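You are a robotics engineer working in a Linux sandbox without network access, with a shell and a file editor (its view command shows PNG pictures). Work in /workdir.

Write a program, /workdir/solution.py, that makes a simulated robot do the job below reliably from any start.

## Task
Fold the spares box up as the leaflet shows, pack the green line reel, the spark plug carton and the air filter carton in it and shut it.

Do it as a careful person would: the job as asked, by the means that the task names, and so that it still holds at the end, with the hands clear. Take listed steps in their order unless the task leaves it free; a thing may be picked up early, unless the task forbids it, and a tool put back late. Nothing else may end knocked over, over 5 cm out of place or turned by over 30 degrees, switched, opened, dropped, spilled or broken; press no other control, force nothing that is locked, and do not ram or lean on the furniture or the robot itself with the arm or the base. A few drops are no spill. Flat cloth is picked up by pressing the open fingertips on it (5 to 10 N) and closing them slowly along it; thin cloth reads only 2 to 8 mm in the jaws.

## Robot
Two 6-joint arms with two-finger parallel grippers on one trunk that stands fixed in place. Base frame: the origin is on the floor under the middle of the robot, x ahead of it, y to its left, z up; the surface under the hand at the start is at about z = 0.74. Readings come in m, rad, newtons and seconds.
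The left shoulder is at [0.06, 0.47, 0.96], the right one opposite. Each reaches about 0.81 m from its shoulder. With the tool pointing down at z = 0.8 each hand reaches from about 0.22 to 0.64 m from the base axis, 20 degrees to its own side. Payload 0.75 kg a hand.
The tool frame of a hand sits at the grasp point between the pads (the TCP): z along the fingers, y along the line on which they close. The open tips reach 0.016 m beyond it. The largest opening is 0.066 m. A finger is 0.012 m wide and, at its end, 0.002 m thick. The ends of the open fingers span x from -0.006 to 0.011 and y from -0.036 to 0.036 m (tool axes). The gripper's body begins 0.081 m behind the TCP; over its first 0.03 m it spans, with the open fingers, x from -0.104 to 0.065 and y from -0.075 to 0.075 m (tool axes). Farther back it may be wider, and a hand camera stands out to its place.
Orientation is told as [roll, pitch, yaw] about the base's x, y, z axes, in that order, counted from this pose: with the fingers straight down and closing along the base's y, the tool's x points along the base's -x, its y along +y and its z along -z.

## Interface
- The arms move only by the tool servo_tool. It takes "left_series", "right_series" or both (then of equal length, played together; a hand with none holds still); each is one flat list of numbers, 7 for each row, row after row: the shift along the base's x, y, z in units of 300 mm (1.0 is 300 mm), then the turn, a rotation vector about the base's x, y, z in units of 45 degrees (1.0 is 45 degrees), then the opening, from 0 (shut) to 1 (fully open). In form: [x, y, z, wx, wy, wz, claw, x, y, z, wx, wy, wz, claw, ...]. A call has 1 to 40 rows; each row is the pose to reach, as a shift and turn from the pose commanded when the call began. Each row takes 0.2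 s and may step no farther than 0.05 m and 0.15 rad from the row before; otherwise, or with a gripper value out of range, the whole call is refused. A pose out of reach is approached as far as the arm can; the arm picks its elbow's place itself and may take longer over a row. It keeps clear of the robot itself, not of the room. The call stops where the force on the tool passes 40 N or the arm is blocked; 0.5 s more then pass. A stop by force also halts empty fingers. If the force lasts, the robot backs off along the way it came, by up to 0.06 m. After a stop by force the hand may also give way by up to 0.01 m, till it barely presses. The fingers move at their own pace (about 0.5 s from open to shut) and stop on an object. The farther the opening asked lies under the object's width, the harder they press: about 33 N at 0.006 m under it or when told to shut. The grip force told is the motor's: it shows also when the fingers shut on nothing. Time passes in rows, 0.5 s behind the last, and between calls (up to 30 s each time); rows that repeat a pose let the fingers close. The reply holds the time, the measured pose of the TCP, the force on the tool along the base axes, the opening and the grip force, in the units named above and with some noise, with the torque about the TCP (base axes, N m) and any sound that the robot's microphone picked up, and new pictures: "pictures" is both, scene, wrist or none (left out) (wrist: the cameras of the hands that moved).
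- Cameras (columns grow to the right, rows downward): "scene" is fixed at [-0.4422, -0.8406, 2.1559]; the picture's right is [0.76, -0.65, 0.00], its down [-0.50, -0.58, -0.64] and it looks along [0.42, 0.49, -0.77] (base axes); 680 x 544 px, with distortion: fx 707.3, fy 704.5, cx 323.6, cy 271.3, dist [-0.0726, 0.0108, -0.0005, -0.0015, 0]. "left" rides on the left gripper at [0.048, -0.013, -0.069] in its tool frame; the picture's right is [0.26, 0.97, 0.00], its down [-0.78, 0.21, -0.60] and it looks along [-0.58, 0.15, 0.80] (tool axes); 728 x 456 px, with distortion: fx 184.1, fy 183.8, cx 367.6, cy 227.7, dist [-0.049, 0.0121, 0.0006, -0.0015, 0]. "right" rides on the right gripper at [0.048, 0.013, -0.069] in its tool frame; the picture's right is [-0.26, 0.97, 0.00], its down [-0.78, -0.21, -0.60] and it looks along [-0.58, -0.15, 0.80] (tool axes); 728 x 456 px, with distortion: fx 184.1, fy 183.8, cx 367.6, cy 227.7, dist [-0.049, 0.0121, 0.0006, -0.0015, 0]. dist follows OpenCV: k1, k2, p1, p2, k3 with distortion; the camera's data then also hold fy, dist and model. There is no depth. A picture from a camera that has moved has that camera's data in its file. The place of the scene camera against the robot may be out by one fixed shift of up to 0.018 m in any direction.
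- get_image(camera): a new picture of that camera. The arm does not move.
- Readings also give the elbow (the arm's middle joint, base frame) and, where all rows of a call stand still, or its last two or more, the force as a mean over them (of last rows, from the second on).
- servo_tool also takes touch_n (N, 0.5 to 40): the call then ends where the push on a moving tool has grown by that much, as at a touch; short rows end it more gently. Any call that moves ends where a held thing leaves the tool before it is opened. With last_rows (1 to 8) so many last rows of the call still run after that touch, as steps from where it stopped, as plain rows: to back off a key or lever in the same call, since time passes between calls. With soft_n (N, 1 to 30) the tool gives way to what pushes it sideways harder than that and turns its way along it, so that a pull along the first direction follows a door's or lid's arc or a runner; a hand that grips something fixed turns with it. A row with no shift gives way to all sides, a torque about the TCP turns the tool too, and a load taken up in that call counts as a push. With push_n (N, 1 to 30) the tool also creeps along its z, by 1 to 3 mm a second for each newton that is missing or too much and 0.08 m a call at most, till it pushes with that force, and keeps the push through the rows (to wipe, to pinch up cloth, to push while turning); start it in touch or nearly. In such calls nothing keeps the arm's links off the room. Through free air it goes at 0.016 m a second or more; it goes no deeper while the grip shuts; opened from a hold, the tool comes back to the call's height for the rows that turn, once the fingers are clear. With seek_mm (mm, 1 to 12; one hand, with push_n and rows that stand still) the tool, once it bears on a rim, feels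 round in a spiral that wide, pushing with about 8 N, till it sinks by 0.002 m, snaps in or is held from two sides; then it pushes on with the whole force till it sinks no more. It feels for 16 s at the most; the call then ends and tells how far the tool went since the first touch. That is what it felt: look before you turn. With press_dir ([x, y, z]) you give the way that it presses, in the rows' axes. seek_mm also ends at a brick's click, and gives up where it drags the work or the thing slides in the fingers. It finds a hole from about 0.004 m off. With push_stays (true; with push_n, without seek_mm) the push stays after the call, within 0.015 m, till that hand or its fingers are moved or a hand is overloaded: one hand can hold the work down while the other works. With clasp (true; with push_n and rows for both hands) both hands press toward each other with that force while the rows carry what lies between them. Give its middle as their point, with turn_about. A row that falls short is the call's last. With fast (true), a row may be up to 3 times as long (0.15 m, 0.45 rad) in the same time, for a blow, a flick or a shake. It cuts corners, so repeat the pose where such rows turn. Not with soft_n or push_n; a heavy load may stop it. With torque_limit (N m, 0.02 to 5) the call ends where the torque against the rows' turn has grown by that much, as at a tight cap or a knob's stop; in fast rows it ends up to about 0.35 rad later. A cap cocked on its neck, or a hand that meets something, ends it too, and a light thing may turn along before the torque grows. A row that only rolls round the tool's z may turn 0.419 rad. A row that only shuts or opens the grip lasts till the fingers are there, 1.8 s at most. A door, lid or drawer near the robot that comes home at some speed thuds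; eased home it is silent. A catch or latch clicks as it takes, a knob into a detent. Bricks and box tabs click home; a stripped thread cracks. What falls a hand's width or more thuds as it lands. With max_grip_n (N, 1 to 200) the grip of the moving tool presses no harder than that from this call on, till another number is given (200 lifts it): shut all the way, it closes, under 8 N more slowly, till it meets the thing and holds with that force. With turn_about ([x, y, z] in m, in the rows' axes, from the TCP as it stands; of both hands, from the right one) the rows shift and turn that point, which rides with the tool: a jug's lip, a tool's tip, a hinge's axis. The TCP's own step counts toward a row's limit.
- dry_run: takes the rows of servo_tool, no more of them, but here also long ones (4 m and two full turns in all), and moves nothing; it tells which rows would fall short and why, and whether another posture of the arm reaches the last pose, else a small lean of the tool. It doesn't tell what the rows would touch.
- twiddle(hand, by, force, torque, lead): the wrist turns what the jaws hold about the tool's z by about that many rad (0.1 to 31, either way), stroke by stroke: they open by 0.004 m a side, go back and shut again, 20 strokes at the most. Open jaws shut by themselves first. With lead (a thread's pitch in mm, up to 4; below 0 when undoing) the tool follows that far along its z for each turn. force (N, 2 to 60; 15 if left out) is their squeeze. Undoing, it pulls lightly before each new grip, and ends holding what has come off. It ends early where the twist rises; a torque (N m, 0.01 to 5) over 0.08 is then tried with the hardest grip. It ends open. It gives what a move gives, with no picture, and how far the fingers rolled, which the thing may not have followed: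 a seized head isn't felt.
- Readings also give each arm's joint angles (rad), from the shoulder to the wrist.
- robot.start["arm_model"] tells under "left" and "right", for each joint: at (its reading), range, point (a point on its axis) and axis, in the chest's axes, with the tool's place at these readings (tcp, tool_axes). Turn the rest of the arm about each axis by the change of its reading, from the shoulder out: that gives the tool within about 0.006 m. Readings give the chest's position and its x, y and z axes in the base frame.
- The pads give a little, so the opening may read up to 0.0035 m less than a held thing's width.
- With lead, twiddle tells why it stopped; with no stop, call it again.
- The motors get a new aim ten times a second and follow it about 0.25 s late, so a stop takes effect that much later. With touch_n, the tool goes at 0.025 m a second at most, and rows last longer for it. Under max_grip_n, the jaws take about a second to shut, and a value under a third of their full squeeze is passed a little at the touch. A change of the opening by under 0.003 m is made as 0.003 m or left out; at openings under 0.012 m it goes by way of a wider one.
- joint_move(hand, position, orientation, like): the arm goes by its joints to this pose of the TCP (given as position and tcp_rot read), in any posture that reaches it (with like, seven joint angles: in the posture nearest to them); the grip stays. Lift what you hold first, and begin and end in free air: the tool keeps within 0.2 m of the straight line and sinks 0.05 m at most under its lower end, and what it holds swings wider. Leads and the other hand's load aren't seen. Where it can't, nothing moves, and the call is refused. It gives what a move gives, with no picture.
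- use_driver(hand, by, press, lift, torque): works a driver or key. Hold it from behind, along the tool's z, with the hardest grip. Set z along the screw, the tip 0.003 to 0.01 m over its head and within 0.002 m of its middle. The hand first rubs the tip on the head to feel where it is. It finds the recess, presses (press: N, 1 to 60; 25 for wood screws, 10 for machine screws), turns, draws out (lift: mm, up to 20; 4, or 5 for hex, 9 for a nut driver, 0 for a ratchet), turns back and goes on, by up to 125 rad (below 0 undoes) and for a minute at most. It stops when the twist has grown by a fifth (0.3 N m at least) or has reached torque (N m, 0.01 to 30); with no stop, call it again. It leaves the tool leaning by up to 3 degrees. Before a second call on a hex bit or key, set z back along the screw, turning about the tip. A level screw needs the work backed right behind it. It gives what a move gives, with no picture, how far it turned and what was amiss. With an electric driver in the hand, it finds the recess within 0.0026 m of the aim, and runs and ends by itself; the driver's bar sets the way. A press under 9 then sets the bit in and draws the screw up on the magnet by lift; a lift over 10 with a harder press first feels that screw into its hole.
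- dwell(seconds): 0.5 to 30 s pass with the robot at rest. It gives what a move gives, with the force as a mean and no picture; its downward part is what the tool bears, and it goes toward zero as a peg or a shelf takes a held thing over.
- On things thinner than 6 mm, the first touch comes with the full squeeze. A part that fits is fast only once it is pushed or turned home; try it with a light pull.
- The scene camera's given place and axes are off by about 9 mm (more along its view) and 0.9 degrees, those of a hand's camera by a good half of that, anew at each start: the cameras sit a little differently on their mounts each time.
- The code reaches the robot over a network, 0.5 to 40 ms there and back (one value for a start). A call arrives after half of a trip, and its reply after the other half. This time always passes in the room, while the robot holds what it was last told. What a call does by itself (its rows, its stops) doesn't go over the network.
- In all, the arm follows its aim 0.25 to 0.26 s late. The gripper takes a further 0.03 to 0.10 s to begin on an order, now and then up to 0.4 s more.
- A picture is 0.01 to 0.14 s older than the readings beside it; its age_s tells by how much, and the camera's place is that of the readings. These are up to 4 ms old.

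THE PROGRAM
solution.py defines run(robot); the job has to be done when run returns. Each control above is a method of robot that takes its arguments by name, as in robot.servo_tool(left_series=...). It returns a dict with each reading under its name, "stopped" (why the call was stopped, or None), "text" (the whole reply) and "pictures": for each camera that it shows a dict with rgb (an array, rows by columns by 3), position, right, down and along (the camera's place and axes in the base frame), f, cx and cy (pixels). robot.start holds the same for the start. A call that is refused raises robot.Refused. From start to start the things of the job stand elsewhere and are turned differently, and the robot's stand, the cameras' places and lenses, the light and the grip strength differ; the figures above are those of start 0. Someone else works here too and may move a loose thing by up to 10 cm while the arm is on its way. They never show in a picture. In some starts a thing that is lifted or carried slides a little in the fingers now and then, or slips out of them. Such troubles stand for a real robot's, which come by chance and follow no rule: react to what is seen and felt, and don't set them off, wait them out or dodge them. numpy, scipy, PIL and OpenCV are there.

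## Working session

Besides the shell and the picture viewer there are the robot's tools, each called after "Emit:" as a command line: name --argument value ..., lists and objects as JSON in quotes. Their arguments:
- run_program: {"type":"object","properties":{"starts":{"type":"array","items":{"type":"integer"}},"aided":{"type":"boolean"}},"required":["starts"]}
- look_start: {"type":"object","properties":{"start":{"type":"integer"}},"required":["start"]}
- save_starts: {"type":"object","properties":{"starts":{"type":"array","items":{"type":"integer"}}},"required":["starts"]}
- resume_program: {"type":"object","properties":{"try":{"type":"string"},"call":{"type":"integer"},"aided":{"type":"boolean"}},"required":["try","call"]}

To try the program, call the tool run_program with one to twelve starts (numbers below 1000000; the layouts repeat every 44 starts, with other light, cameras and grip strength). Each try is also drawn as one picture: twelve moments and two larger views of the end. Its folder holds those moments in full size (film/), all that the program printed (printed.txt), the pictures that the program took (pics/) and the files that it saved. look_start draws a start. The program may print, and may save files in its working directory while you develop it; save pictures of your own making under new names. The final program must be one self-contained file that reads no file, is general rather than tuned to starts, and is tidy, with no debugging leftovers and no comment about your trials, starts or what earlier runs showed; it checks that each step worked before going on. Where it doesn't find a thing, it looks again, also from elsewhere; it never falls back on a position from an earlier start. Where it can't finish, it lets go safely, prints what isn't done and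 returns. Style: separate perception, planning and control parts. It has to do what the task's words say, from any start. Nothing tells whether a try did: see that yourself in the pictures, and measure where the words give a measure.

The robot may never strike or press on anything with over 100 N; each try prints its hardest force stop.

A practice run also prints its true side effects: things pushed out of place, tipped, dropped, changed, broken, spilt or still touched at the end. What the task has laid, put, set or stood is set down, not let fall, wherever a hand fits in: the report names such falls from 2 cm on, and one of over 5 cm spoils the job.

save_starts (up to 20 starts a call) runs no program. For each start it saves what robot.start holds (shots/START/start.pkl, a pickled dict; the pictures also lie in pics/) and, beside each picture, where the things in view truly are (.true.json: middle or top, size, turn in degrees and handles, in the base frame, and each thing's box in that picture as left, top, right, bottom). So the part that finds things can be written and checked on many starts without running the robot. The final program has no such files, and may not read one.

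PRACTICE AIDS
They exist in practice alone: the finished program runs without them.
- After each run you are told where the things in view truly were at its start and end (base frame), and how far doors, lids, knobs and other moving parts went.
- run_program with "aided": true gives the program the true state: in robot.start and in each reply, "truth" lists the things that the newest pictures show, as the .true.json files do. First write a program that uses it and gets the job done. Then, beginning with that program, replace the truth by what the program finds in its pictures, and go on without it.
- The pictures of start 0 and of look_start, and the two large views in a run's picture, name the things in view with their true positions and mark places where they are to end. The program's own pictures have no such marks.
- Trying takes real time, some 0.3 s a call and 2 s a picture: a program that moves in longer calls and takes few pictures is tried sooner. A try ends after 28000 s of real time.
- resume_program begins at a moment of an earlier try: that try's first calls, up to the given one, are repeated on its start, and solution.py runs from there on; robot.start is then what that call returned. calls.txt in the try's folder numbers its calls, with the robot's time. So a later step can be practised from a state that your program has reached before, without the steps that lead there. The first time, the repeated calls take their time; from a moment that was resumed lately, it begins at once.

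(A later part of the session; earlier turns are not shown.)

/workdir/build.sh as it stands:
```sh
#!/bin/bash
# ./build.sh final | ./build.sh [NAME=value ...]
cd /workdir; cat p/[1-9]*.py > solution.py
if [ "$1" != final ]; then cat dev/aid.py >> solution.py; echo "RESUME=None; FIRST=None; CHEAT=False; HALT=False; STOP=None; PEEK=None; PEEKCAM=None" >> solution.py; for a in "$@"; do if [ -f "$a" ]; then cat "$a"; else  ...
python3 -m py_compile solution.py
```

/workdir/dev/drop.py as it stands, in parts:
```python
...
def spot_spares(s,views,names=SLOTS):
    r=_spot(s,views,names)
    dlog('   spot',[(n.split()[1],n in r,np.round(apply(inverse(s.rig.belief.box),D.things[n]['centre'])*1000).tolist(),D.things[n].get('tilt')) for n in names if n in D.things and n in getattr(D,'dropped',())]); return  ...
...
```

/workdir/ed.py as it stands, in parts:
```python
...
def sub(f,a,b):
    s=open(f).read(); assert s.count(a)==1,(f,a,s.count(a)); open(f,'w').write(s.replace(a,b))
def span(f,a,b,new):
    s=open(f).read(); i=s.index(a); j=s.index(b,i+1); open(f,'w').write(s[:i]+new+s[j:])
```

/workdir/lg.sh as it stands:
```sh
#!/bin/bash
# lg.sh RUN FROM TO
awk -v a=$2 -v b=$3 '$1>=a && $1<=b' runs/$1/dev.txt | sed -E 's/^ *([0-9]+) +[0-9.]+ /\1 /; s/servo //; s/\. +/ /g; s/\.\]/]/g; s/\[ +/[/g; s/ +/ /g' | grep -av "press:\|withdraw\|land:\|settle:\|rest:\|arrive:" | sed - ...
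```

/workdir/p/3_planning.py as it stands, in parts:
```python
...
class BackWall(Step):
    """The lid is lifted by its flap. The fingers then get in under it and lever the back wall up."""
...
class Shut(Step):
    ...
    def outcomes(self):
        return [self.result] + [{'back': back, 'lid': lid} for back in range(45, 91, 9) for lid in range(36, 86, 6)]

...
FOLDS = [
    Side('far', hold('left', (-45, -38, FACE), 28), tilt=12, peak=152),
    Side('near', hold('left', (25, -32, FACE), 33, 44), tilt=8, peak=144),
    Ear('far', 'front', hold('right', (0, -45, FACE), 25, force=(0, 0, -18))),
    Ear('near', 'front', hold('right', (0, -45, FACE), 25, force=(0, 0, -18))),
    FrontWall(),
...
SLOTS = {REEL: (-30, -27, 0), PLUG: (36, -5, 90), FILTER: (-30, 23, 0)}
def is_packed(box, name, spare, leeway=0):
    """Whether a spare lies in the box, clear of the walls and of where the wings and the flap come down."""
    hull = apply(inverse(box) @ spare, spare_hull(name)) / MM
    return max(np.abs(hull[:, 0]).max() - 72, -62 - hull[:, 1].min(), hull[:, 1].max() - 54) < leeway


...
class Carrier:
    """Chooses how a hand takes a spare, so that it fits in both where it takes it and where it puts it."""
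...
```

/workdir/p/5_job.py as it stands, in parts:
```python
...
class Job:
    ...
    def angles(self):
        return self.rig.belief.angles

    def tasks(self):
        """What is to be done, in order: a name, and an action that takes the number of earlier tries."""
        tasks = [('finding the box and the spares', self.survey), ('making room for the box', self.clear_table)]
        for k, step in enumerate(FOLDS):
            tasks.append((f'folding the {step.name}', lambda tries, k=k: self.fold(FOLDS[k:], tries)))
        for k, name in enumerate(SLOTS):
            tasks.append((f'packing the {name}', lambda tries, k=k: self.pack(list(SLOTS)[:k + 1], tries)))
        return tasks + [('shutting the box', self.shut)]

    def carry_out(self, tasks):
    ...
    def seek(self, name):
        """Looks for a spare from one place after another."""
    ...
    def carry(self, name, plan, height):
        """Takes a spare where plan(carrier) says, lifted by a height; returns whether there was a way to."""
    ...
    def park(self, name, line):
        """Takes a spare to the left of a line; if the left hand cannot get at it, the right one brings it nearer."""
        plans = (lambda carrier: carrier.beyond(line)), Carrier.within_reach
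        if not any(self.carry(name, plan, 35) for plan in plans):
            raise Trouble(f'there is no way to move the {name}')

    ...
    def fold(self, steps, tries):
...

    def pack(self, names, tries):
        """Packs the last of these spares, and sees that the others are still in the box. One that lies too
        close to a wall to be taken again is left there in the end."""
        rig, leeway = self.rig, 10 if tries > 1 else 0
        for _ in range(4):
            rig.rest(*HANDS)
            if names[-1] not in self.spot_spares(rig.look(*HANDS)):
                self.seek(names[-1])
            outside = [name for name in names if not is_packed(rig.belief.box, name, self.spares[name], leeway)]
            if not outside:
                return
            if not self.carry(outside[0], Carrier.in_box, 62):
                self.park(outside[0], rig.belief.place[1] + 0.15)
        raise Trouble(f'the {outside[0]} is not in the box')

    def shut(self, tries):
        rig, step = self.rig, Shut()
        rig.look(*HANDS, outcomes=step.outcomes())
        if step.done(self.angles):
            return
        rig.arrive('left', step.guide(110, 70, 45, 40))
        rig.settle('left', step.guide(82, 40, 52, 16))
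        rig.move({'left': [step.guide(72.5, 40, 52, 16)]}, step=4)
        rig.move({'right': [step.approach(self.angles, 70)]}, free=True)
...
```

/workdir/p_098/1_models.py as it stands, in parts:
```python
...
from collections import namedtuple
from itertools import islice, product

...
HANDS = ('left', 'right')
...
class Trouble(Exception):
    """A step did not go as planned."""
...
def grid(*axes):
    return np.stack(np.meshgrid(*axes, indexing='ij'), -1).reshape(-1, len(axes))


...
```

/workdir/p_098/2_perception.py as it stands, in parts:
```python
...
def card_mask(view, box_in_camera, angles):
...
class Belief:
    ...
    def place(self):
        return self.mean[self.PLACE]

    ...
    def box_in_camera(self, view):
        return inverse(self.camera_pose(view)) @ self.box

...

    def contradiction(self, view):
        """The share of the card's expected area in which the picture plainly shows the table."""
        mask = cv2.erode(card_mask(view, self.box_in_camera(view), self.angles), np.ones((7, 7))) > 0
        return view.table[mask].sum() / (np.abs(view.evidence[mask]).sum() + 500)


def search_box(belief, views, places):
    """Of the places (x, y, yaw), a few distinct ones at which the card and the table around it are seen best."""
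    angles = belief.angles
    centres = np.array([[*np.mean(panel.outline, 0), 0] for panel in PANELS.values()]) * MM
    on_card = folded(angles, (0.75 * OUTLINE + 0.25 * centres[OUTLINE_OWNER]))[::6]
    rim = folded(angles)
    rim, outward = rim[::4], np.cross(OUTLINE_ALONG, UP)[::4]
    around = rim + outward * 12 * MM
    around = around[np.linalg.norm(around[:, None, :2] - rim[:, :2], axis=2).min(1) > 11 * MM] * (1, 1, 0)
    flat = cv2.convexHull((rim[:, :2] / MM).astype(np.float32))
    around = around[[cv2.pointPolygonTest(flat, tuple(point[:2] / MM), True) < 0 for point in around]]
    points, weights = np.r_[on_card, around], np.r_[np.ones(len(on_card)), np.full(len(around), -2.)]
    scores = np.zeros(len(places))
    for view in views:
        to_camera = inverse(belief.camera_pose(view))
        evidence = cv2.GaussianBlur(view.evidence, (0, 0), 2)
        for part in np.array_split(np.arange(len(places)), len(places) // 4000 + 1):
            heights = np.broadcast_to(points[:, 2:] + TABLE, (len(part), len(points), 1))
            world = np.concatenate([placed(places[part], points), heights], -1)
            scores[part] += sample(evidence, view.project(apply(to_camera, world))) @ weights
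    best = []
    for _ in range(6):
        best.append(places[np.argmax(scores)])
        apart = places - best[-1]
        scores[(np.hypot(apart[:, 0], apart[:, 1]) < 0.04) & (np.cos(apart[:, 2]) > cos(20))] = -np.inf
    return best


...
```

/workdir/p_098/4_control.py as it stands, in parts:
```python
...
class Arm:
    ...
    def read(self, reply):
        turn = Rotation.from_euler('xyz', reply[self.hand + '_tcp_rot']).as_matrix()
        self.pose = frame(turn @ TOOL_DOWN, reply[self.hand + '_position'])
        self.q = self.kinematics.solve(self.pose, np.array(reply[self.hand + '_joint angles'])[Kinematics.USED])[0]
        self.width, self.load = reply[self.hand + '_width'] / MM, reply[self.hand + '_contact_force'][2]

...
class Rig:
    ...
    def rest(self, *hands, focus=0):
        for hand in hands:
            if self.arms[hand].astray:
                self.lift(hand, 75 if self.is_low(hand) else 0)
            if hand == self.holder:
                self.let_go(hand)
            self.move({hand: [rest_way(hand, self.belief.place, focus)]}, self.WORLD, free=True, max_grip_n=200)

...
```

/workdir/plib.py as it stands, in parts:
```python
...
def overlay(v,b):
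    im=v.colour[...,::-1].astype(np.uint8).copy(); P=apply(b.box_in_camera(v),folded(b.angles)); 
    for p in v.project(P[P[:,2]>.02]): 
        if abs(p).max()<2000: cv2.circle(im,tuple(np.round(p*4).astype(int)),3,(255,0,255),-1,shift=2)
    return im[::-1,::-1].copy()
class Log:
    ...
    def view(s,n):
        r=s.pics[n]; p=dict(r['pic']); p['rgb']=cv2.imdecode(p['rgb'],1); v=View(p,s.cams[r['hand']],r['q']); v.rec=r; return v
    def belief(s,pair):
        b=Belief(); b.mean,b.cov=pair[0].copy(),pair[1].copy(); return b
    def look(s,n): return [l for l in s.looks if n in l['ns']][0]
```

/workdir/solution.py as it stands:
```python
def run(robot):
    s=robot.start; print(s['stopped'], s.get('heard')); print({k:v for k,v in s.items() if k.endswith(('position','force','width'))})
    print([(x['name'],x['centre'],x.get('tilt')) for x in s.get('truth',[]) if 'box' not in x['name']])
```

```bash
cd /workdir && ./build.sh final; cat show.py; cat plib.py
```

```text
exec(open('plib.py').read())
# show.py run n... : pictures with the belief after the look ('-' suffix: plain)
L=Log(sys.argv[1]); ims=[]
for a in sys.argv[2:]:
    n=int(a.rstrip('-')); v=L.view(n)
    try: l=L.look(n); b=L.belief(l.get('post') or l['prior'])
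    except IndexError: b=L.belief(v.rec['belief'])
    im=v.colour[::-1,::-1,::-1].astype(np.uint8).copy() if a.endswith('-') else overlay(v,b); cv2.putText(im,a,(4,18),0,.6,(0,0,255),2); ims.append(im)
cv2.imwrite('v/a.png',tools.grid(ims,min(2,len(ims))))
import glob,tools,time,pickle,sys
for _f in sorted(glob.glob('/workdir/p/[1-9]*.py')): exec(compile(open(_f).read(),_f,'exec'))
np.set_printoptions(precision=1,suppress=True,linewidth=200)
def startviews(s):
    out={}
    for h in HANDS:
        k=Kinematics(s,h); T=frame(Rotation.from_euler('xyz',s[h+'_tcp_rot']).as_matrix()@TOOL_DOWN,s[h+'_position']); q=k.solve(T,np.array(s[h+'_joint angles'])[k.USED])[0]
        c=Camera(h,k,s['pictures'][h],T); v=View(s['pictures'][h],c,q); v.share=c.calibrate([v]); out[h]=v
    return out
def overlay(v,b):
    im=v.colour[...,::-1].astype(np.uint8).copy(); P=apply(b.box_in_camera(v),folded(b.angles)); 
    for p in v.project(P[P[:,2]>.02]): 
        if abs(p).max()<2000: cv2.circle(im,tuple(np.round(p*4).astype(int)),3,(255,0,255),-1,shift=2)
    return im[::-1,::-1].copy()
class Log:
    def __init__(s,run):
        s.dir=sorted(glob.glob('/workdir/runs/%s*'%run))[0]; L=pickle.load(open(s.dir+'/looks.pkl','rb')); s.pics={r['n']:r for k,r in L if k=='pic'}; s.looks=[r for k,r in L if k=='look']
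        s.snaps={k:pickle.loads(v) for k,v in pickle.load(open(s.dir+'/snaps.pkl','rb')).items()}; S=s.snaps['end',0]; st=S['start']; s.cams={}
        for h in HANDS:
            T=frame(Rotation.from_euler('xyz',st[h+'_tcp_rot']).as_matrix()@TOOL_DOWN,st[h+'_position']); c=s.cams[h]=Camera(h,Kinematics(st,h),st['pictures'][h],T); c.mount,c.table_tint=S['cams'][h]
        if S['table']: s.table=TableMap.__new__(TableMap); s.table.__dict__.update(S['table'])
    def view(s,n):
        r=s.pics[n]; p=dict(r['pic']); p['rgb']=cv2.imdecode(p['rgb'],1); v=View(p,s.cams[r['hand']],r['q']); v.rec=r; return v
    def belief(s,pair):
        b=Belief(); b.mean,b.cov=pair[0].copy(),pair[1].copy(); return b
    def look(s,n): return [l for l in s.looks if n in l['ns']][0]
```

```bash
cd /workdir && cat > t60.py <<'E'
exec(open('plib.py').read())
L=Log('101_start49'); ims=[]
for n in (587,623,631):
    l=L.look(n); b=L.belief(l['prior']); vs=[L.view(k) for k in l['ns']]; sup=[b.fit(v) for v in vs]
    print(n,sup,[round(b.contradiction(v),3) for v in vs],{k:round(b.angles[k]) for k in('back','lid','flap')},{k:l['ang'][k] for k in('back','lid','flap')})
    if n<630:
      for v in vs:
        im=overlay(v,b); m=(cv2.erode(card_mask(v,b.box_in_camera(v),b.angles),np.ones((7,7)))>0)&v.table; im[m[::-1,::-1]]=(0,0,255); ims.append(im[100:,130:600])
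cv2.imwrite('v/a.png',tools.grid(ims,2))
for run in sorted(glob.glob('runs/09[45]_start*')):
    L=Log(run.split('/')[1]); c={}
    for l in L.looks:
        if 'post' in l:
            b=L.belief(l['post']); k='late' if l['task'].startswith(('pack','shut')) else 'fold'
            c[k]=max(c.get(k,0),max(b.contradiction(L.view(n)) for n in l['ns'][-1:]),0 if k=='fold' else b.contradiction(L.view(l['ns'][0])))
    print(run[5:],{k:round(float(v),3) for k,v in c.items()})
E
python3 t60.py
```

```text
587 [127, 118] [np.float64(0.016), np.float64(0.111)] {'back': 46, 'lid': 28, 'flap': 63} {'back': 40.1, 'lid': 25.2, 'flap': 62.1}
623 [151, 193] [np.float64(0.014), np.float64(0.044)] {'back': 42, 'lid': 32, 'flap': 63} {'back': 40.1, 'lid': 25.2, 'flap': 62.1}
631 [140, 191] [np.float64(0.015), np.float64(0.044)] {'back': 42, 'lid': 32, 'flap': 63} {'back': 40.1, 'lid': 25.2, 'flap': 62.1}
094_start44 {'fold': 0.002, 'late': 0.0}
094_start45 {'fold': 0.01, 'late': 0.007}
094_start46 {'fold': 0.003, 'late': 0.002}
094_start47 {'fold': 0.002, 'late': 0.019}
094_start54 {'fold': 0.004, 'late': 0.003}
094_start60 {'fold': 0.003, 'late': 0.002}
094_start67 {'fold': 0.002, 'late': 0.0}
094_start79 {'fold': 0.007, 'late': 0.004}
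095_start100 {'fold': 0.003, 'late': 0.001}
095_start103 {'fold': 0.002, 'late': 0.0}
095_start49 {'fold': 0.005, 'late': 0.003}
095_start62 {'fold': 0.002, 'late': 0.001}
095_start77 {'fold': 0.002, 'late': 0.001}
095_start95 {'fold': 0.002, 'late': 0.001}
```

View /workdir/v/a.png

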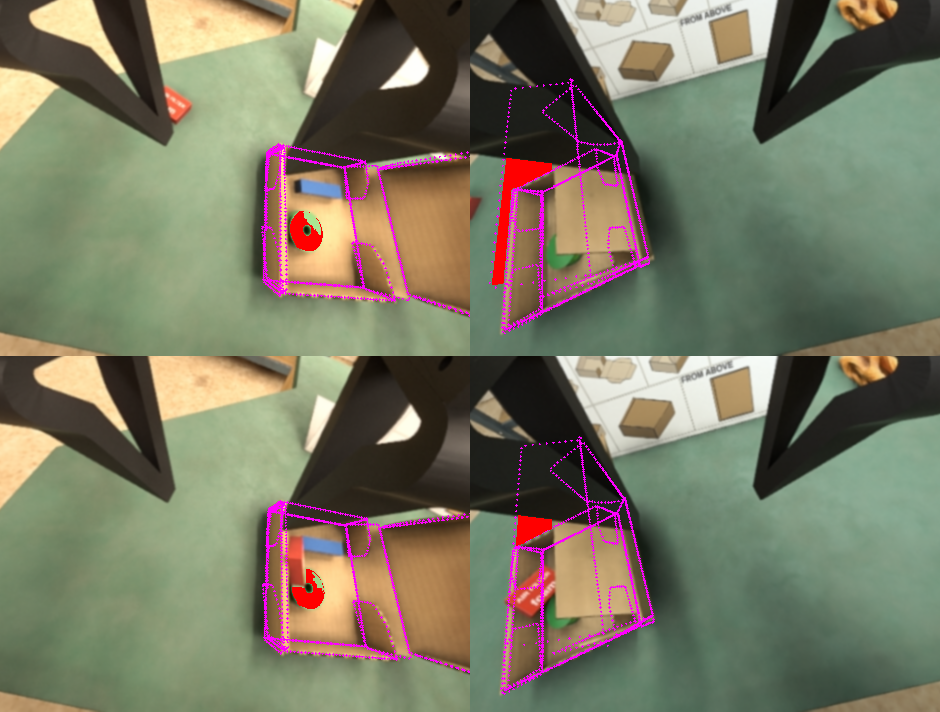

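```bash
cd /workdir && python3 - <<'E'
from ed import *
span(V,"    def contradiction(self, view):","def search_box",'''    def contradiction(self, view):
        """The share of the card's expected area into which the table plainly reaches."""
        card = card_mask(view, self.box_in_camera(view), self.angles)
        patches = cv2.connectedComponents(view.table.astype(np.uint8))[1]
        table = view.table & np.isin(patches, np.unique(patches[card == 0]))
        mask = cv2.erode(card, np.ones((7, 7))) > 0
        return table[mask].sum() / (np.abs(view.evidence[mask]).sum() + 500)


''')
span(J,"    def pack(self, names, tries):","    def shut(self, tries):",'''    def pack(self, name, tries):
        """Puts a spare in its place in the box, and sees that the earlier ones are still there. If it has fallen
        in or lies close to a wall it is taken again; after two tries it is enough that it lies within the walls."""
        rig, lenient = self.rig, tries > 1
        leeways = {**dict.fromkeys(takewhile(lambda other: other != name, SLOTS), 10), name: 10 if lenient else 0}
        outcomes, set_down = BackWall().outcomes() if tries else (), lenient
        for _ in range(4):
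            rig.rest(*HANDS)
            if name not in self.spot_spares(rig.look(*HANDS, outcomes=outcomes)):
                self.seek(name)
            outside = [other for other, leeway in leeways.items()
                       if not is_packed(rig.belief.box, other, self.spares[other], leeway)]
            if set_down and not outside:
                return
            wanted = (outside or [name])[0]
            set_down = self.carry(wanted, Carrier.in_box, 62)
            if not set_down:
                self.park(wanted, rig.belief.place[1] + 0.15)
            rig.belief.loosen()
        raise Trouble(f'the {wanted} is not in the box')

''')
sub(J,"            rig.belief.loosen()\n","")
sub(J,"""        tasks = [('finding the box and the spares', self.survey), ('making room for the box', self.clear_table)]
        for k, step in enumerate(FOLDS):
            tasks.append((f'folding the {step.name}', lambda tries, k=k: self.fold(FOLDS[k:], tries)))
        for k, name in enumerate(SLOTS):
            tasks.append((f'packing the {name}', lambda tries, k=k: self.pack(list(SLOTS)[:k + 1], tries)))
        return tasks + [('shutting the box', self.shut)]
""","""        return [('finding the box and the spares', self.survey),
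                ('making room for the box', self.clear_table),
                *((f'folding the {step.name}', partial(self.fold, FOLDS[k:])) for k, step in enumerate(FOLDS)),
                *((f'packing the {name}', partial(self.pack, name)) for name in SLOTS),
                ('shutting the box', self.shut)]
""")
sub(M,"from itertools import islice, product","from functools import partial\nfrom itertools import islice, product, takewhile")
sub(P,"for back in range(45, 91, 9) for lid in range(36, 86, 6)]","for back in range(36, 91, 9) for lid in range(24, 86, 6)]")
E
awk 'length>120' p/*.py; grep -n -A12 "def contradiction" p/2_perception.py | tail -8; ./build.sh "RESUME='095_start49'" "DROPS=[45,72,20]" dev/drop.py
```

```text
277-        mask = cv2.erode(card, np.ones((7, 7))) > 0
278-        return table[mask].sum() / (np.abs(view.evidence[mask]).sum() + 500)
279-
280-
281-def search_box(belief, views, places):
282-    """Of the places (x, y, yaw), a few distinct ones at which the card and the table around it are seen best."""
283-    angles = belief.angles
284-    centres = np.array([[*np.mean(panel.outline, 0), 0] for panel in PANELS.values()]) * MM
```

Emit:
resume_program --try "095_start49" --call 495 --aided true

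```text
start 49: the program ran to its end; ended at 1188 s after 227 calls; force stops 0; side effects: sb filter was dropped, not set down; green line reel was let fall 5 cm into its place; air filter carton was let fall 6 cm into its place; picture: runs/103_start49/film.png
truly, at the start (base frame, m): spares box middle [0.389, -0.159, 0.741], turned 167.0 degrees; green line reel middle [0.266, 0.209, 0.749], turned -76.0 degrees; spares box inside top [0.388, -0.16, 0.743], turned 167.0 degrees; spark plug carton middle [0.403, 0.194, 0.749], turned -94.0 degrees; air filter carton middle [0.469, 0.131, 0.748], turned -106.0 degrees; spares box right side middle [0.287, -0.136, 0.741], turned to 0.0 degrees (shut 90.0, open 0.0); spares box right back ear middle [0.267, -0.227, 0.741], turned to 0.0 degrees (shut 90.0, open 0.0); spares box back wall middle [0.368, -0.251, 0.741], turned to -0.0 degrees (shut 90.0, open 0.0); spares box right front ear middle [0.308, -0.042, 0.741], turned to -0.0 degrees (shut 90.0, open 0.0); spares box front wall middle [0.409, -0.067, 0.741], turned to -0.0 degrees (shut 90.0, open 0.0); spares box wall top middle [0.415, -0.042, 0.741], turned to -0.0 degrees (shut 90.0, open 0.0); spares box inner wall middle [0.421, -0.017, 0.741], turned to 0.0 degrees (shut 90.0, open 0.0); spares box right lid wing middle [0.256, -0.32, 0.741], turned to 0.0 degrees (shut 90.0, open 0.0); spares box left side middle [0.49, -0.182, 0.741], turned to 0.0 degrees (shut 90.0, open 0.0); spares box lid middle [0.349, -0.338, 0.741], turned to -0.0 degrees (shut 90.0, open 0.0); spares box left back ear middle [0.47, -0.273, 0.741], turned to 0.0 degrees (shut 90.0, open 0.0)
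truly, at the end (base frame, m): spares box middle [0.36, 0.021, 0.741], turned -172.0 degrees; air filter carton middle [0.323, 0.057, 0.752], turned 9.0 degrees; spares box wall top middle [0.35, 0.088, 0.787], turned to 88.7 degrees (shut 90.0, open 0.0); spares box lid flap middle [0.351, 0.08, 0.779], turned to 89.6 degrees (shut 90.0, open 0.0); spares box front wall middle [0.349, 0.092, 0.764], turned to 89.3 degrees (shut 90.0, open 0.0); spares box lid middle [0.361, 0.013, 0.792], turned to 88.7 degrees (shut 90.0, open 0.0); spares box back wall middle [0.37, -0.052, 0.764], turned to 86.8 degrees (shut 90.0, open 0.0); spares box left side middle [0.44, 0.032, 0.764], turned to 91.6 degrees (shut 90.0, open 0.0); spares box right lid wing middle [0.285, 0.006, 0.775], turned to 95.0 degrees (shut 90.0, open 0.0); spares box right side middle [0.28, 0.009, 0.764], turned to 91.6 degrees (shut 90.0, open 0.0); spares box leaflet middle [0.646, -0.173, 0.873], turned -97.0 degrees; orange t-shirt middle [0.534, -0.572, 0.777], its own corners (two of the hem, then the upper outer ends) [[0.462, -0.571, 0.741], [0.533, -0.558, 0.742], [0.586, -0.661, 0.741], [0.485, -0.498, 0.742]], the middle of its top edge [0.623, -0.583, 0.745], 18% lying open
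truly, parts that move: spares box right side turns from 90 (shut) to 0 (open) degrees: 0 at the start, 0 to 91.6 on the way, 91.6 at the end; spares box right back ear turns from 90 (shut) to 0 (open) degrees: 0 at the start, 0 to 93.8 on the way, 89.4 at the end; spares box back wall turns from 90 (shut) to 0 (open) degrees: -0 at the start, -0 to 90.7 on the way, 86.8 at the end; spares box right front ear turns from 90 (shut) to 0 (open) degrees: -0 at the start, -0 to 89.6 on the way, 89.6 at the end; spares box front wall turns from 90 (shut) to 0 (open) degrees: -0 at the start, -0 to 89.4 on the way, 89.3 at the end; spares box wall top turns from 90 (shut) to 0 (open) degrees: -0 at the start, -0 to 88.8 on the way, 88.7 at the end; spares box inner wall turns from 90 (shut) to 0 (open) degrees: 0 at the start, 0 to 90.4 on the way, 90.4 at the end; spares box right lid wing turns from 90 (shut) to 0 (open) degrees: 0 at the start, 0 to 95.6 on the way, 95 at the end
095_start49
resumed ('packing the green line reel', 0) 846.3 846.3
510 DROP green line reel 45 [-22.  19.  69.]
513 TROUBLE reen line reel 0 test drop carry:1852>put_down:2339
513 green line ree@495 23s 0.357 0.019 8 
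559 green line ree@519 48s 0.356 0.019 8 
574 DROP spark plug carton 72 [50. 70. 68.]
577 TROUBLE rk plug carton 0 test drop carry:1852>put_down:2339
577 spark plug car@559 29s 0.356 0.019 8 
591 TROUBLE rk plug carton 1 there is no way to move the spark plug carton park:1918
591 spark plug car@583 10s 0.356 0.019 8 
641 spark plug car@597 60s 0.356 0.019 8 
656 DROP air filter carton 20 [-18.  43.  67.]
659 TROUBLE  filter carton 0 test drop carry:1852>put_down:2339
659 air filter car@641 35s 0.356 0.019 8 
683 TROUBLE  filter carton 1 there is no way to move the air filter carton park:1918
683 air filter car@665 19s 0.356 0.019 8 
693 air filter car@687 7s 0.356 0.019 8 
722 shutting the b@693 64s 0.360 0.021 8 NBE=89 back=87 lid=89 flap=90
722 END t=1188 pics=58
```

```bash
cd /workdir && ls && ./lg.sh 103_start49 495 575 | cut -c1-220; grep -a "spot \[(" runs/103_start49/dev.txt | cut -c1-300
```

```text
__pycache__
build.sh
dev
e1.py
e2.py
e3.py
e4.py
ed.py
film.py
inbox.py
lg.sh
lib.py
mk.sh
p
p_076
p_080
p_085
p_087
p_088
p_093
p_095
p_098
peeks.py
pics
plib.py
rect.py
runs
shots
show.py
solution.py
src
start0
summ.py
t1.py
t10.py
t11.py
t12.py
t13.py
t14.py
t15.py
t16.py
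t17.py
t18.py
t19.py
t2.py
t20.py
t21.py
t22.py
t3.py
t30.py
t31.py
t32.py
t33.py
t34.py
t35.py
t4.py
t40.py
t41.py
t42.py
t43.py
t44.py
t45.py
t46.py
t47.py
t48.py
t49.py
t5.py
t50.py
t51.py
t52.py
t53.py
t6.py
t60.py
t7.py
t8.py
t9.py
tools.py
tri.py
v
verify.py
x
495 == packing the green line reel 0
499 look lr (0.357, 0.019, 8.0, 0) err [-5.6 1 0.1] top 94/89 NFE 82/90
499 spot []
501 carry:1849>close_in:1868 l n4 w65.9 F[0 -1 1] tip[37 241 89] 
502 spot []
503 carry:1849>close_in:1868 l n2 w65.9 F[-1 -0 1] tip[40 245 34] 
504 spot []
508 carry:1850>pick_up:1886 l n3 w65.9 F[-0 0 2] tip[41 245 6] 
509 pick_up:1887>set_fingers:1657 l n6 w47.2 F[1 0 4] tip[41 244 5] 
510 carry:1852>put_down:2337 l n20 w47.2 F[-4 6 0] tip[-22 19 68] 
510 DROP green line reel 45 [-22 19 69]
511 put_down:2338>set_fingers:1657 l n3 w56.2 F[-3 4 1] tip[-22 16 69] 
512 put_down:2338>set_fingers:1657 l n5 w0.0 F[-2 2 0] tip[-22 14 70] 
513 dwell >carry:1854>put_back:1909>dwell:1584 
513 TROUBLE reen line reel 0 test drop carry:1852>put_down:2339
513 green line ree@495 23s 0.357 0.019 8 
519 == packing the green line reel 1
523 look lr (0.357, 0.019, 8.0, 0) err [-5.9 1.3 0.2] top 94/89 back 46/46 lid 29/28 NFE 82/90
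523 spot [('line', False, [-17.0, 17.0, 11.0], 0)]
524 pack:2129>seek:1836 l n4 w65.8 F[4 -2 1] tip[68 273 209] 
525 spot [('line', False, [-17.0, 17.0, 11.0], 0)]
526 pack:2129>seek:1836 l n4 w65.8 F[-2 3 -2] tip[6 183 209] 
527 spot [('line', False, [-17.0, 17.0, 11.0], 0)]
528 pack:2129>seek:1836 l n4 w65.8 F[-5 4 -2] tip[113 165 205] 
529 spot [('line', False, [-17.0, 17.0, 11.0], 0)]
530 pack:2129>seek:1836 l n9 w65.8 F[3 -1 1] tip[7 403 212] 
531 spot [('line', False, [-17.0, 17.0, 11.0], 0)]
532 pack:2129>seek:1836 l n17 w65.8 F[-1 3 -2] tip[-68 111 205] 
533 spot [('line', False, [-17.0, 17.0, 11.0], 0)]
534 pack:2129>seek:1836 l n8 w65.8 F[-7 6 -2] tip[138 52 205] 
535 spot [('line', False, [-17.0, 17.0, 11.0], 0)]
536 pack:2129>seek:1836 l n4 w65.8 F[5 -7 2] tip[32 22 206] 
537 spot [('line', True, [-17.0, 17.0, 11.0], 0)]
539 carry:1849>close_in:1868 l n16 w65.8 F[1 -0 2] tip[-22 18 93] 
540 spot [('line', True, [-17.0, 17.0, 11.0], 0)]
541 carry:1849>close_in:1868 l n2 w65.8 F[-0 -0 1] tip[-22 19 38] 
542 spot [('line', True, [-17.0, 17.0, 11.0], 0)]
546 carry:1850>pick_up:1886 l n3 w65.8 F[0 0 1] tip[-21 20 7] 
547 pick_up:1887>set_fingers:1657 l n6 w47.0 F[0 0 3] tip[-21 20 6] 
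548 put_down:2340>put_down:1897 l n10 w47.0 F[1 -1 2] tip[-31 -28 41] 
552 put_down:2340>put_down:1901 l n2 w47.0 F[0 -2 2] tip[-30 -28 19] 
553 put_down:2340>put_down:1902 l n4 w47.0 F[0 -1 4] tip[-30 -28 6] 
554 put_down:1904>set_fingers:1657 l n3 w58.2 F[-1 2 2] tip[-30 -27 5] 
555 put_down:2340>put_down:1905 l n7 w58.1 F[-1 0 -2] tip[-31 -25 87] 
559 look lr (0.356, 0.019, 8.0, 0) err [-4.9 1.2 0.2] top 95/89 back 46/46 lid 29/28 NFE 82/90
559 spot [('line', True, [-28.0, -30.0, 11.0], 0)]
559 green line ree@519 48s 0.356 0.019 8 
559 == packing the spark plug carton 0
563 look lr (0.356, 0.019, 8.0, 0) err [-4.8 1.2 0.1] top 98/89 inner 93/90 NFE 82/90
563 spot [('line', True, [-28.0, -30.0, 11.0], 0)]
565 carry:1849>close_in:1868 l n19 w64.1 F[1 -1 1] tip[78 313 91] 
566 spot []
567 carry:1849>close_in:1868 l n2 w64.1 F[1 1 1] tip[79 313 35] 
568 spot []
572 carry:1850>pick_up:1886 l n3 w43.1 F[1 -0 2] tip[81 313 6] 
573 pick_up:1887>set_fingers:1657 l n6 w18.4 F[-1 0 2] tip[80 313 5] 
574 carry:1852>put_down:2337 l n27 w18.4 F[-4 4 -0] tip[50 70 68] 
574 DROP spark plug carton 72 [50 70 68]
575 put_down:2338>set_fingers:1657 l n3 w27.4 F[-4 5 -0] tip[50 68 69] 
 523  879.5    spot [('line', False, [-17.0, 17.0, 11.0], 0)]
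 525  884.5    spot [('line', False, [-17.0, 17.0, 11.0], 0)]
 527  885.9    spot [('line', False, [-17.0, 17.0, 11.0], 0)]
 529  887.3    spot [('line', False, [-17.0, 17.0, 11.0], 0)]
 531  889.7    spot [('line', False, [-17.0, 17.0, 11.0], 0)]
 533  893.8    spot [('line', False, [-17.0, 17.0, 11.0], 0)]
 535  896.0    spot [('line', False, [-17.0, 17.0, 11.0], 0)]
 537  897.4    spot [('line', True, [-17.0, 17.0, 11.0], 0)]
 540  902.6    spot [('line', True, [-17.0, 17.0, 11.0], 0)]
 542  903.9    spot [('line', True, [-17.0, 17.0, 11.0], 0)]
 559  926.2    spot [('line', True, [-28.0, -30.0, 11.0], 0)]
 563  931.2    spot [('line', True, [-28.0, -30.0, 11.0], 0)]
 587  969.6    spot [('line', True, [-28.0, -30.0, 11.0], 0), ('plug', True, [63.0, 92.0, 32.0], 57)]
 590  978.1    spot [('plug', True, [63.0, 92.0, 32.0], 57)]
 601  989.1    spot [('line', True, [-28.0, -30.0, 11.0], 0), ('plug', True, [62.0, 93.0, 32.0], 57)]
 604  998.0    spot [('plug', False, [62.0, 93.0, 32.0], 57)]
 606 1002.2    spot [('plug', False, [62.0, 93.0, 32.0], 57)]
 608 1003.6    spot [('plug', False, [62.0, 93.0, 32.0], 57)]
 610 1005.0    spot [('plug', True, [62.0, 93.0, 32.0], 57)]
 615 1012.5    spot [('plug', False, [62.0, 93.0, 32.0], 57)]
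 617 1016.2    spot [('plug', False, [62.0, 93.0, 32.0], 57)]
 619 1017.7    spot [('plug', False, [62.0, 93.0, 32.0], 57)]
 621 1019.2    spot [('plug', True, [62.0, 93.0, 32.0], 57)]
 624 1024.0    spot [('plug', False, [62.0, 93.0, 32.0], 57)]
 641 1048.0    spot [('line', True, [-28.0, -30.0, 11.0], 0), ('plug', True, [37.0, -27.0, 11.0], 0)]
 645 1053.2    spot [('line', True, [-27.0, -30.0, 11.0], 0), ('plug', True, [37.0, -27.0, 11.0], 0)]
 669 1093.5    spot [('line', True, [-28.0, -30.0, 11.0], 0), ('plug', True, [36.0, -27.0, 11.0], 0), ('filter', False, [-26.0, 40.0, 10.0], 0)]
 671 1098.4    spot [('filter', False, [-26.0, 40.0, 10.0], 0)]
 673 1099.8    spot [('filter', False, [-26.0, 40.0, 10.0], 0)]
 675 1101.2    spot [('filter', False, [-26.0, 40.0, 10.0], 0)]
 677 1103.3    spot [('filter', False, [-26.0, 40.0, 10.0], 0)]
 679 1106.6    spot [('filter', False, [-26.0, 40.0, 10.0], 0)]
 681 1109.9    spot [('filter', False, [-26.0, 40.0, 10.0], 0)]
 683 1111.6    spot [('filter', True, [-26.0, 40.0, 10.0], 0)]
 691 1117.9    spot [('line', True, [-26.0, -29.0, 11.0], 0), ('plug', True, [38.0, -26.0, 11.0], 0), ('filter', False, [-24.0, 40.0, 10.0], 0)]
 693 1123.7    spot [('filter', True, [-24.0, 40.0, 10.0], 0)]
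 722 1188.4    spot [('line', False, [-28.0, -33.0, 11.0], 0), ('plug', False, [35.0, -29.0, 11.0], 0), ('filter', False, [-26.0, 37.0, 11.0], 0)]
```

```bash
cd /workdir && wc -l p/*.py && diff -u p_098/5_job.py p/5_job.py; diff -u p_098/4_control.py p/4_control.py; diff -u p_098/3_planning.py p/3_planning.py;  diff -u p_098/2_perception.py p/2_perception.py; diff -u p_098/1_models.py p/1_models.py
```

```text
   293 p/1_models.py
   529 p/2_perception.py
   602 p/3_planning.py
   303 p/4_control.py
   450 p/5_job.py
  2177 total
--- p_098/5_job.py	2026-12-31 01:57:02.387942616 +0000
+++ p/5_job.py	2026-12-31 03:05:06.113965897 +0000
@@ -20,12 +20,11 @@
 
     def tasks(self):
         """What is to be done, in order: a name, and an action that takes the number of earlier tries."""
-        tasks = [('finding the box and the spares', self.survey), ('making room for the box', self.clear_table)]
-        for k, step in enumerate(FOLDS):
-            tasks.append((f'folding the {step.name}', lambda tries, k=k: self.fold(FOLDS[k:], tries)))
-        for k, name in enumerate(SLOTS):
-            tasks.append((f'packing the {name}', lambda tries, k=k: self.pack(list(SLOTS)[:k + 1])))
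-        return tasks + [('shutting the box', self.shut)]
+        return [('finding the box and the spares', self.survey),
+                ('making room for the box', self.clear_table),
+                *((f'folding the {step.name}', partial(self.fold, FOLDS[k:])) for k, step in enumerate(FOLDS)),
+                *((f'packing the {name}', partial(self.pack, name)) for name in SLOTS),
+                ('shutting the box', self.shut)]
 
     def carry_out(self, tasks):
         for k, (_, action) in enumerate(tasks):
@@ -167,10 +166,11 @@
         end, width = in_frame(target, grip._replace(width=0)), min(size + 10, FULL_OPENING)
         start = rig.here(hand)
         start = raised(start, height + (end.pose[2, 3] - start.pose[2, 3]) / MM)
-        rig.move({hand: [start, raised(end, height)]}, rig.WORLD, step=20, free=True)
+        over, low = raised(end, height), raised(end, 35)
+        rig.move({hand: [start, over, over, low]}, rig.WORLD, step=20, free=True)
         if not self.is_held(carry):
             raise Trouble(f'the {name} slipped out')
-        rig.settle(hand, raised(end, height), rig.WORLD)
+        rig.settle(hand, low, rig.WORLD)
         rig.move({hand: [raised(end, 12)]}, rig.WORLD, step=12)
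         rig.move({hand: [raised(end, -2)]}, rig.WORLD, step=4)
         self.spares[name] = target
@@ -390,19 +390,25 @@
 
     # Packing and shutting
 
-    def pack(self, names):
-        """Packs the last of these spares, and sees that the others are still in the box."""
-        rig = self.rig
+    def pack(self, name, tries):
+        """Puts a spare in its place in the box, and sees that the earlier ones are still there. If it has fallen
+        in or lies close to a wall it is taken again; after two tries it is enough that it lies within the walls."""
+        rig, lenient = self.rig, tries > 1
+        leeways = {**dict.fromkeys(takewhile(lambda other: other != name, SLOTS), 10), name: 10 if lenient else 0}
+        outcomes, set_down = BackWall().outcomes() if tries else (), lenient
         for _ in range(4):
             rig.rest(*HANDS)
-            if names[-1] not in self.spot_spares(rig.look(*HANDS)):
-                self.seek(names[-1])
-            outside = [name for name in names if not is_packed(rig.belief.box, name, self.spares[name])]
-            if not outside:
+            if name not in self.spot_spares(rig.look(*HANDS, outcomes=outcomes)):
+                self.seek(name)
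+            outside = [other for other, leeway in leeways.items()
+                       if not is_packed(rig.belief.box, other, self.spares[other], leeway)]
+            if set_down and not outside:
                 return
-            if not self.carry(outside[0], Carrier.in_box, 62):
-                self.park(outside[0], rig.belief.place[1] + 0.15)
-        raise Trouble(f'the {outside[0]} is not in the box')
+            wanted = (outside or [name])[0]
+            set_down = self.carry(wanted, Carrier.in_box, 62)
+            if not set_down:
+                self.park(wanted, rig.belief.place[1] + 0.15)
+        raise Trouble(f'the {wanted} is not in the box')
 
     def shut(self, tries):
         rig, step = self.rig, Shut()
@@ -425,8 +431,8 @@
         if step.lid_under(rig.tip('right')) < 75:
             rig.let_go('right')
             raise Trouble('the flap does not go in')
-        rig.move({'left': [step.guide(82, 46, 40, 17), step.guide(95, 60, 40, 17)]}, step=6, loose=True)
-        rig.move({'right': [step.pressing(91, 12)] * 2}, step=5)
+        rig.move({'left': [step.guide(82, 46, 40, 17), step.guide(95, 60, 40, 17)], 'right': [step.pressing(91, 11)]},
+                 step=6, loose=True)
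         if step.lid_under(rig.tip('right')) < 85:
             rig.let_go('right')
             raise Trouble('the flap rests on the front wall')
--- p_098/3_planning.py	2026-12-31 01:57:02.387722077 +0000
+++ p/3_planning.py	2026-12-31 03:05:06.115550426 +0000
@@ -355,7 +355,7 @@
     result, least = {'back': 90, 'lid': 90}, {'back': 82, 'lid': 83}
 
     def outcomes(self):
-        return [self.result] + [{'back': back, 'lid': lid} for back in range(45, 91, 9) for lid in range(36, 86, 6)]
+        return [self.result] + [{'back': back, 'lid': lid} for back in range(36, 91, 9) for lid in range(24, 86, 6)]
 
     @staticmethod
     def guide(v, z, tilt, width=0):
@@ -509,10 +509,10 @@
 SLOTS = {REEL: (-30, -27, 0), PLUG: (36, -5, 90), FILTER: (-30, 23, 0)}
 
 
-def is_packed(box, name, spare):
+def is_packed(box, name, spare, leeway=0):
     """Whether a spare lies in the box, clear of the walls and of where the wings and the flap come down."""
     hull = apply(inverse(box) @ spare, spare_hull(name)) / MM
-    return np.abs(hull[:, 0]).max() < 72 and -62 < hull[:, 1].min() and hull[:, 1].max() < 54
+    return max(np.abs(hull[:, 0]).max() - 72, -62 - hull[:, 1].min(), hull[:, 1].max() - 54) < leeway
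 
 
 Carry = namedtuple('Carry', 'hand name grip size target')
--- p_098/2_perception.py	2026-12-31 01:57:02.387699977 +0000
+++ p/2_perception.py	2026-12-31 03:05:06.112027089 +0000
@@ -270,9 +270,12 @@
         return jacobian
 
     def contradiction(self, view):
-        """The share of the card's expected area in which the picture plainly shows the table."""
-        mask = cv2.erode(card_mask(view, self.box_in_camera(view), self.angles), np.ones((7, 7))) > 0
-        return view.table[mask].sum() / (np.abs(view.evidence[mask]).sum() + 500)
+        """The share of the card's expected area into which the table plainly reaches."""
+        card = card_mask(view, self.box_in_camera(view), self.angles)
+        patches = cv2.connectedComponents(view.table.astype(np.uint8))[1]
+        table = view.table & np.isin(patches, np.unique(patches[card == 0]))
+        mask = cv2.erode(card, np.ones((7, 7))) > 0
+        return table[mask].sum() / (np.abs(view.evidence[mask]).sum() + 500)
 
 
 def search_box(belief, views, places):
--- p_098/1_models.py	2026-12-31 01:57:02.387655567 +0000
+++ p/1_models.py	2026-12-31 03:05:06.115074006 +0000
@@ -5,7 +5,8 @@
 """
 import re
 from collections import namedtuple
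-from itertools import islice, product
+from functools import partial
+from itertools import islice, product, takewhile
 
 import cv2
 import numpy as np
```

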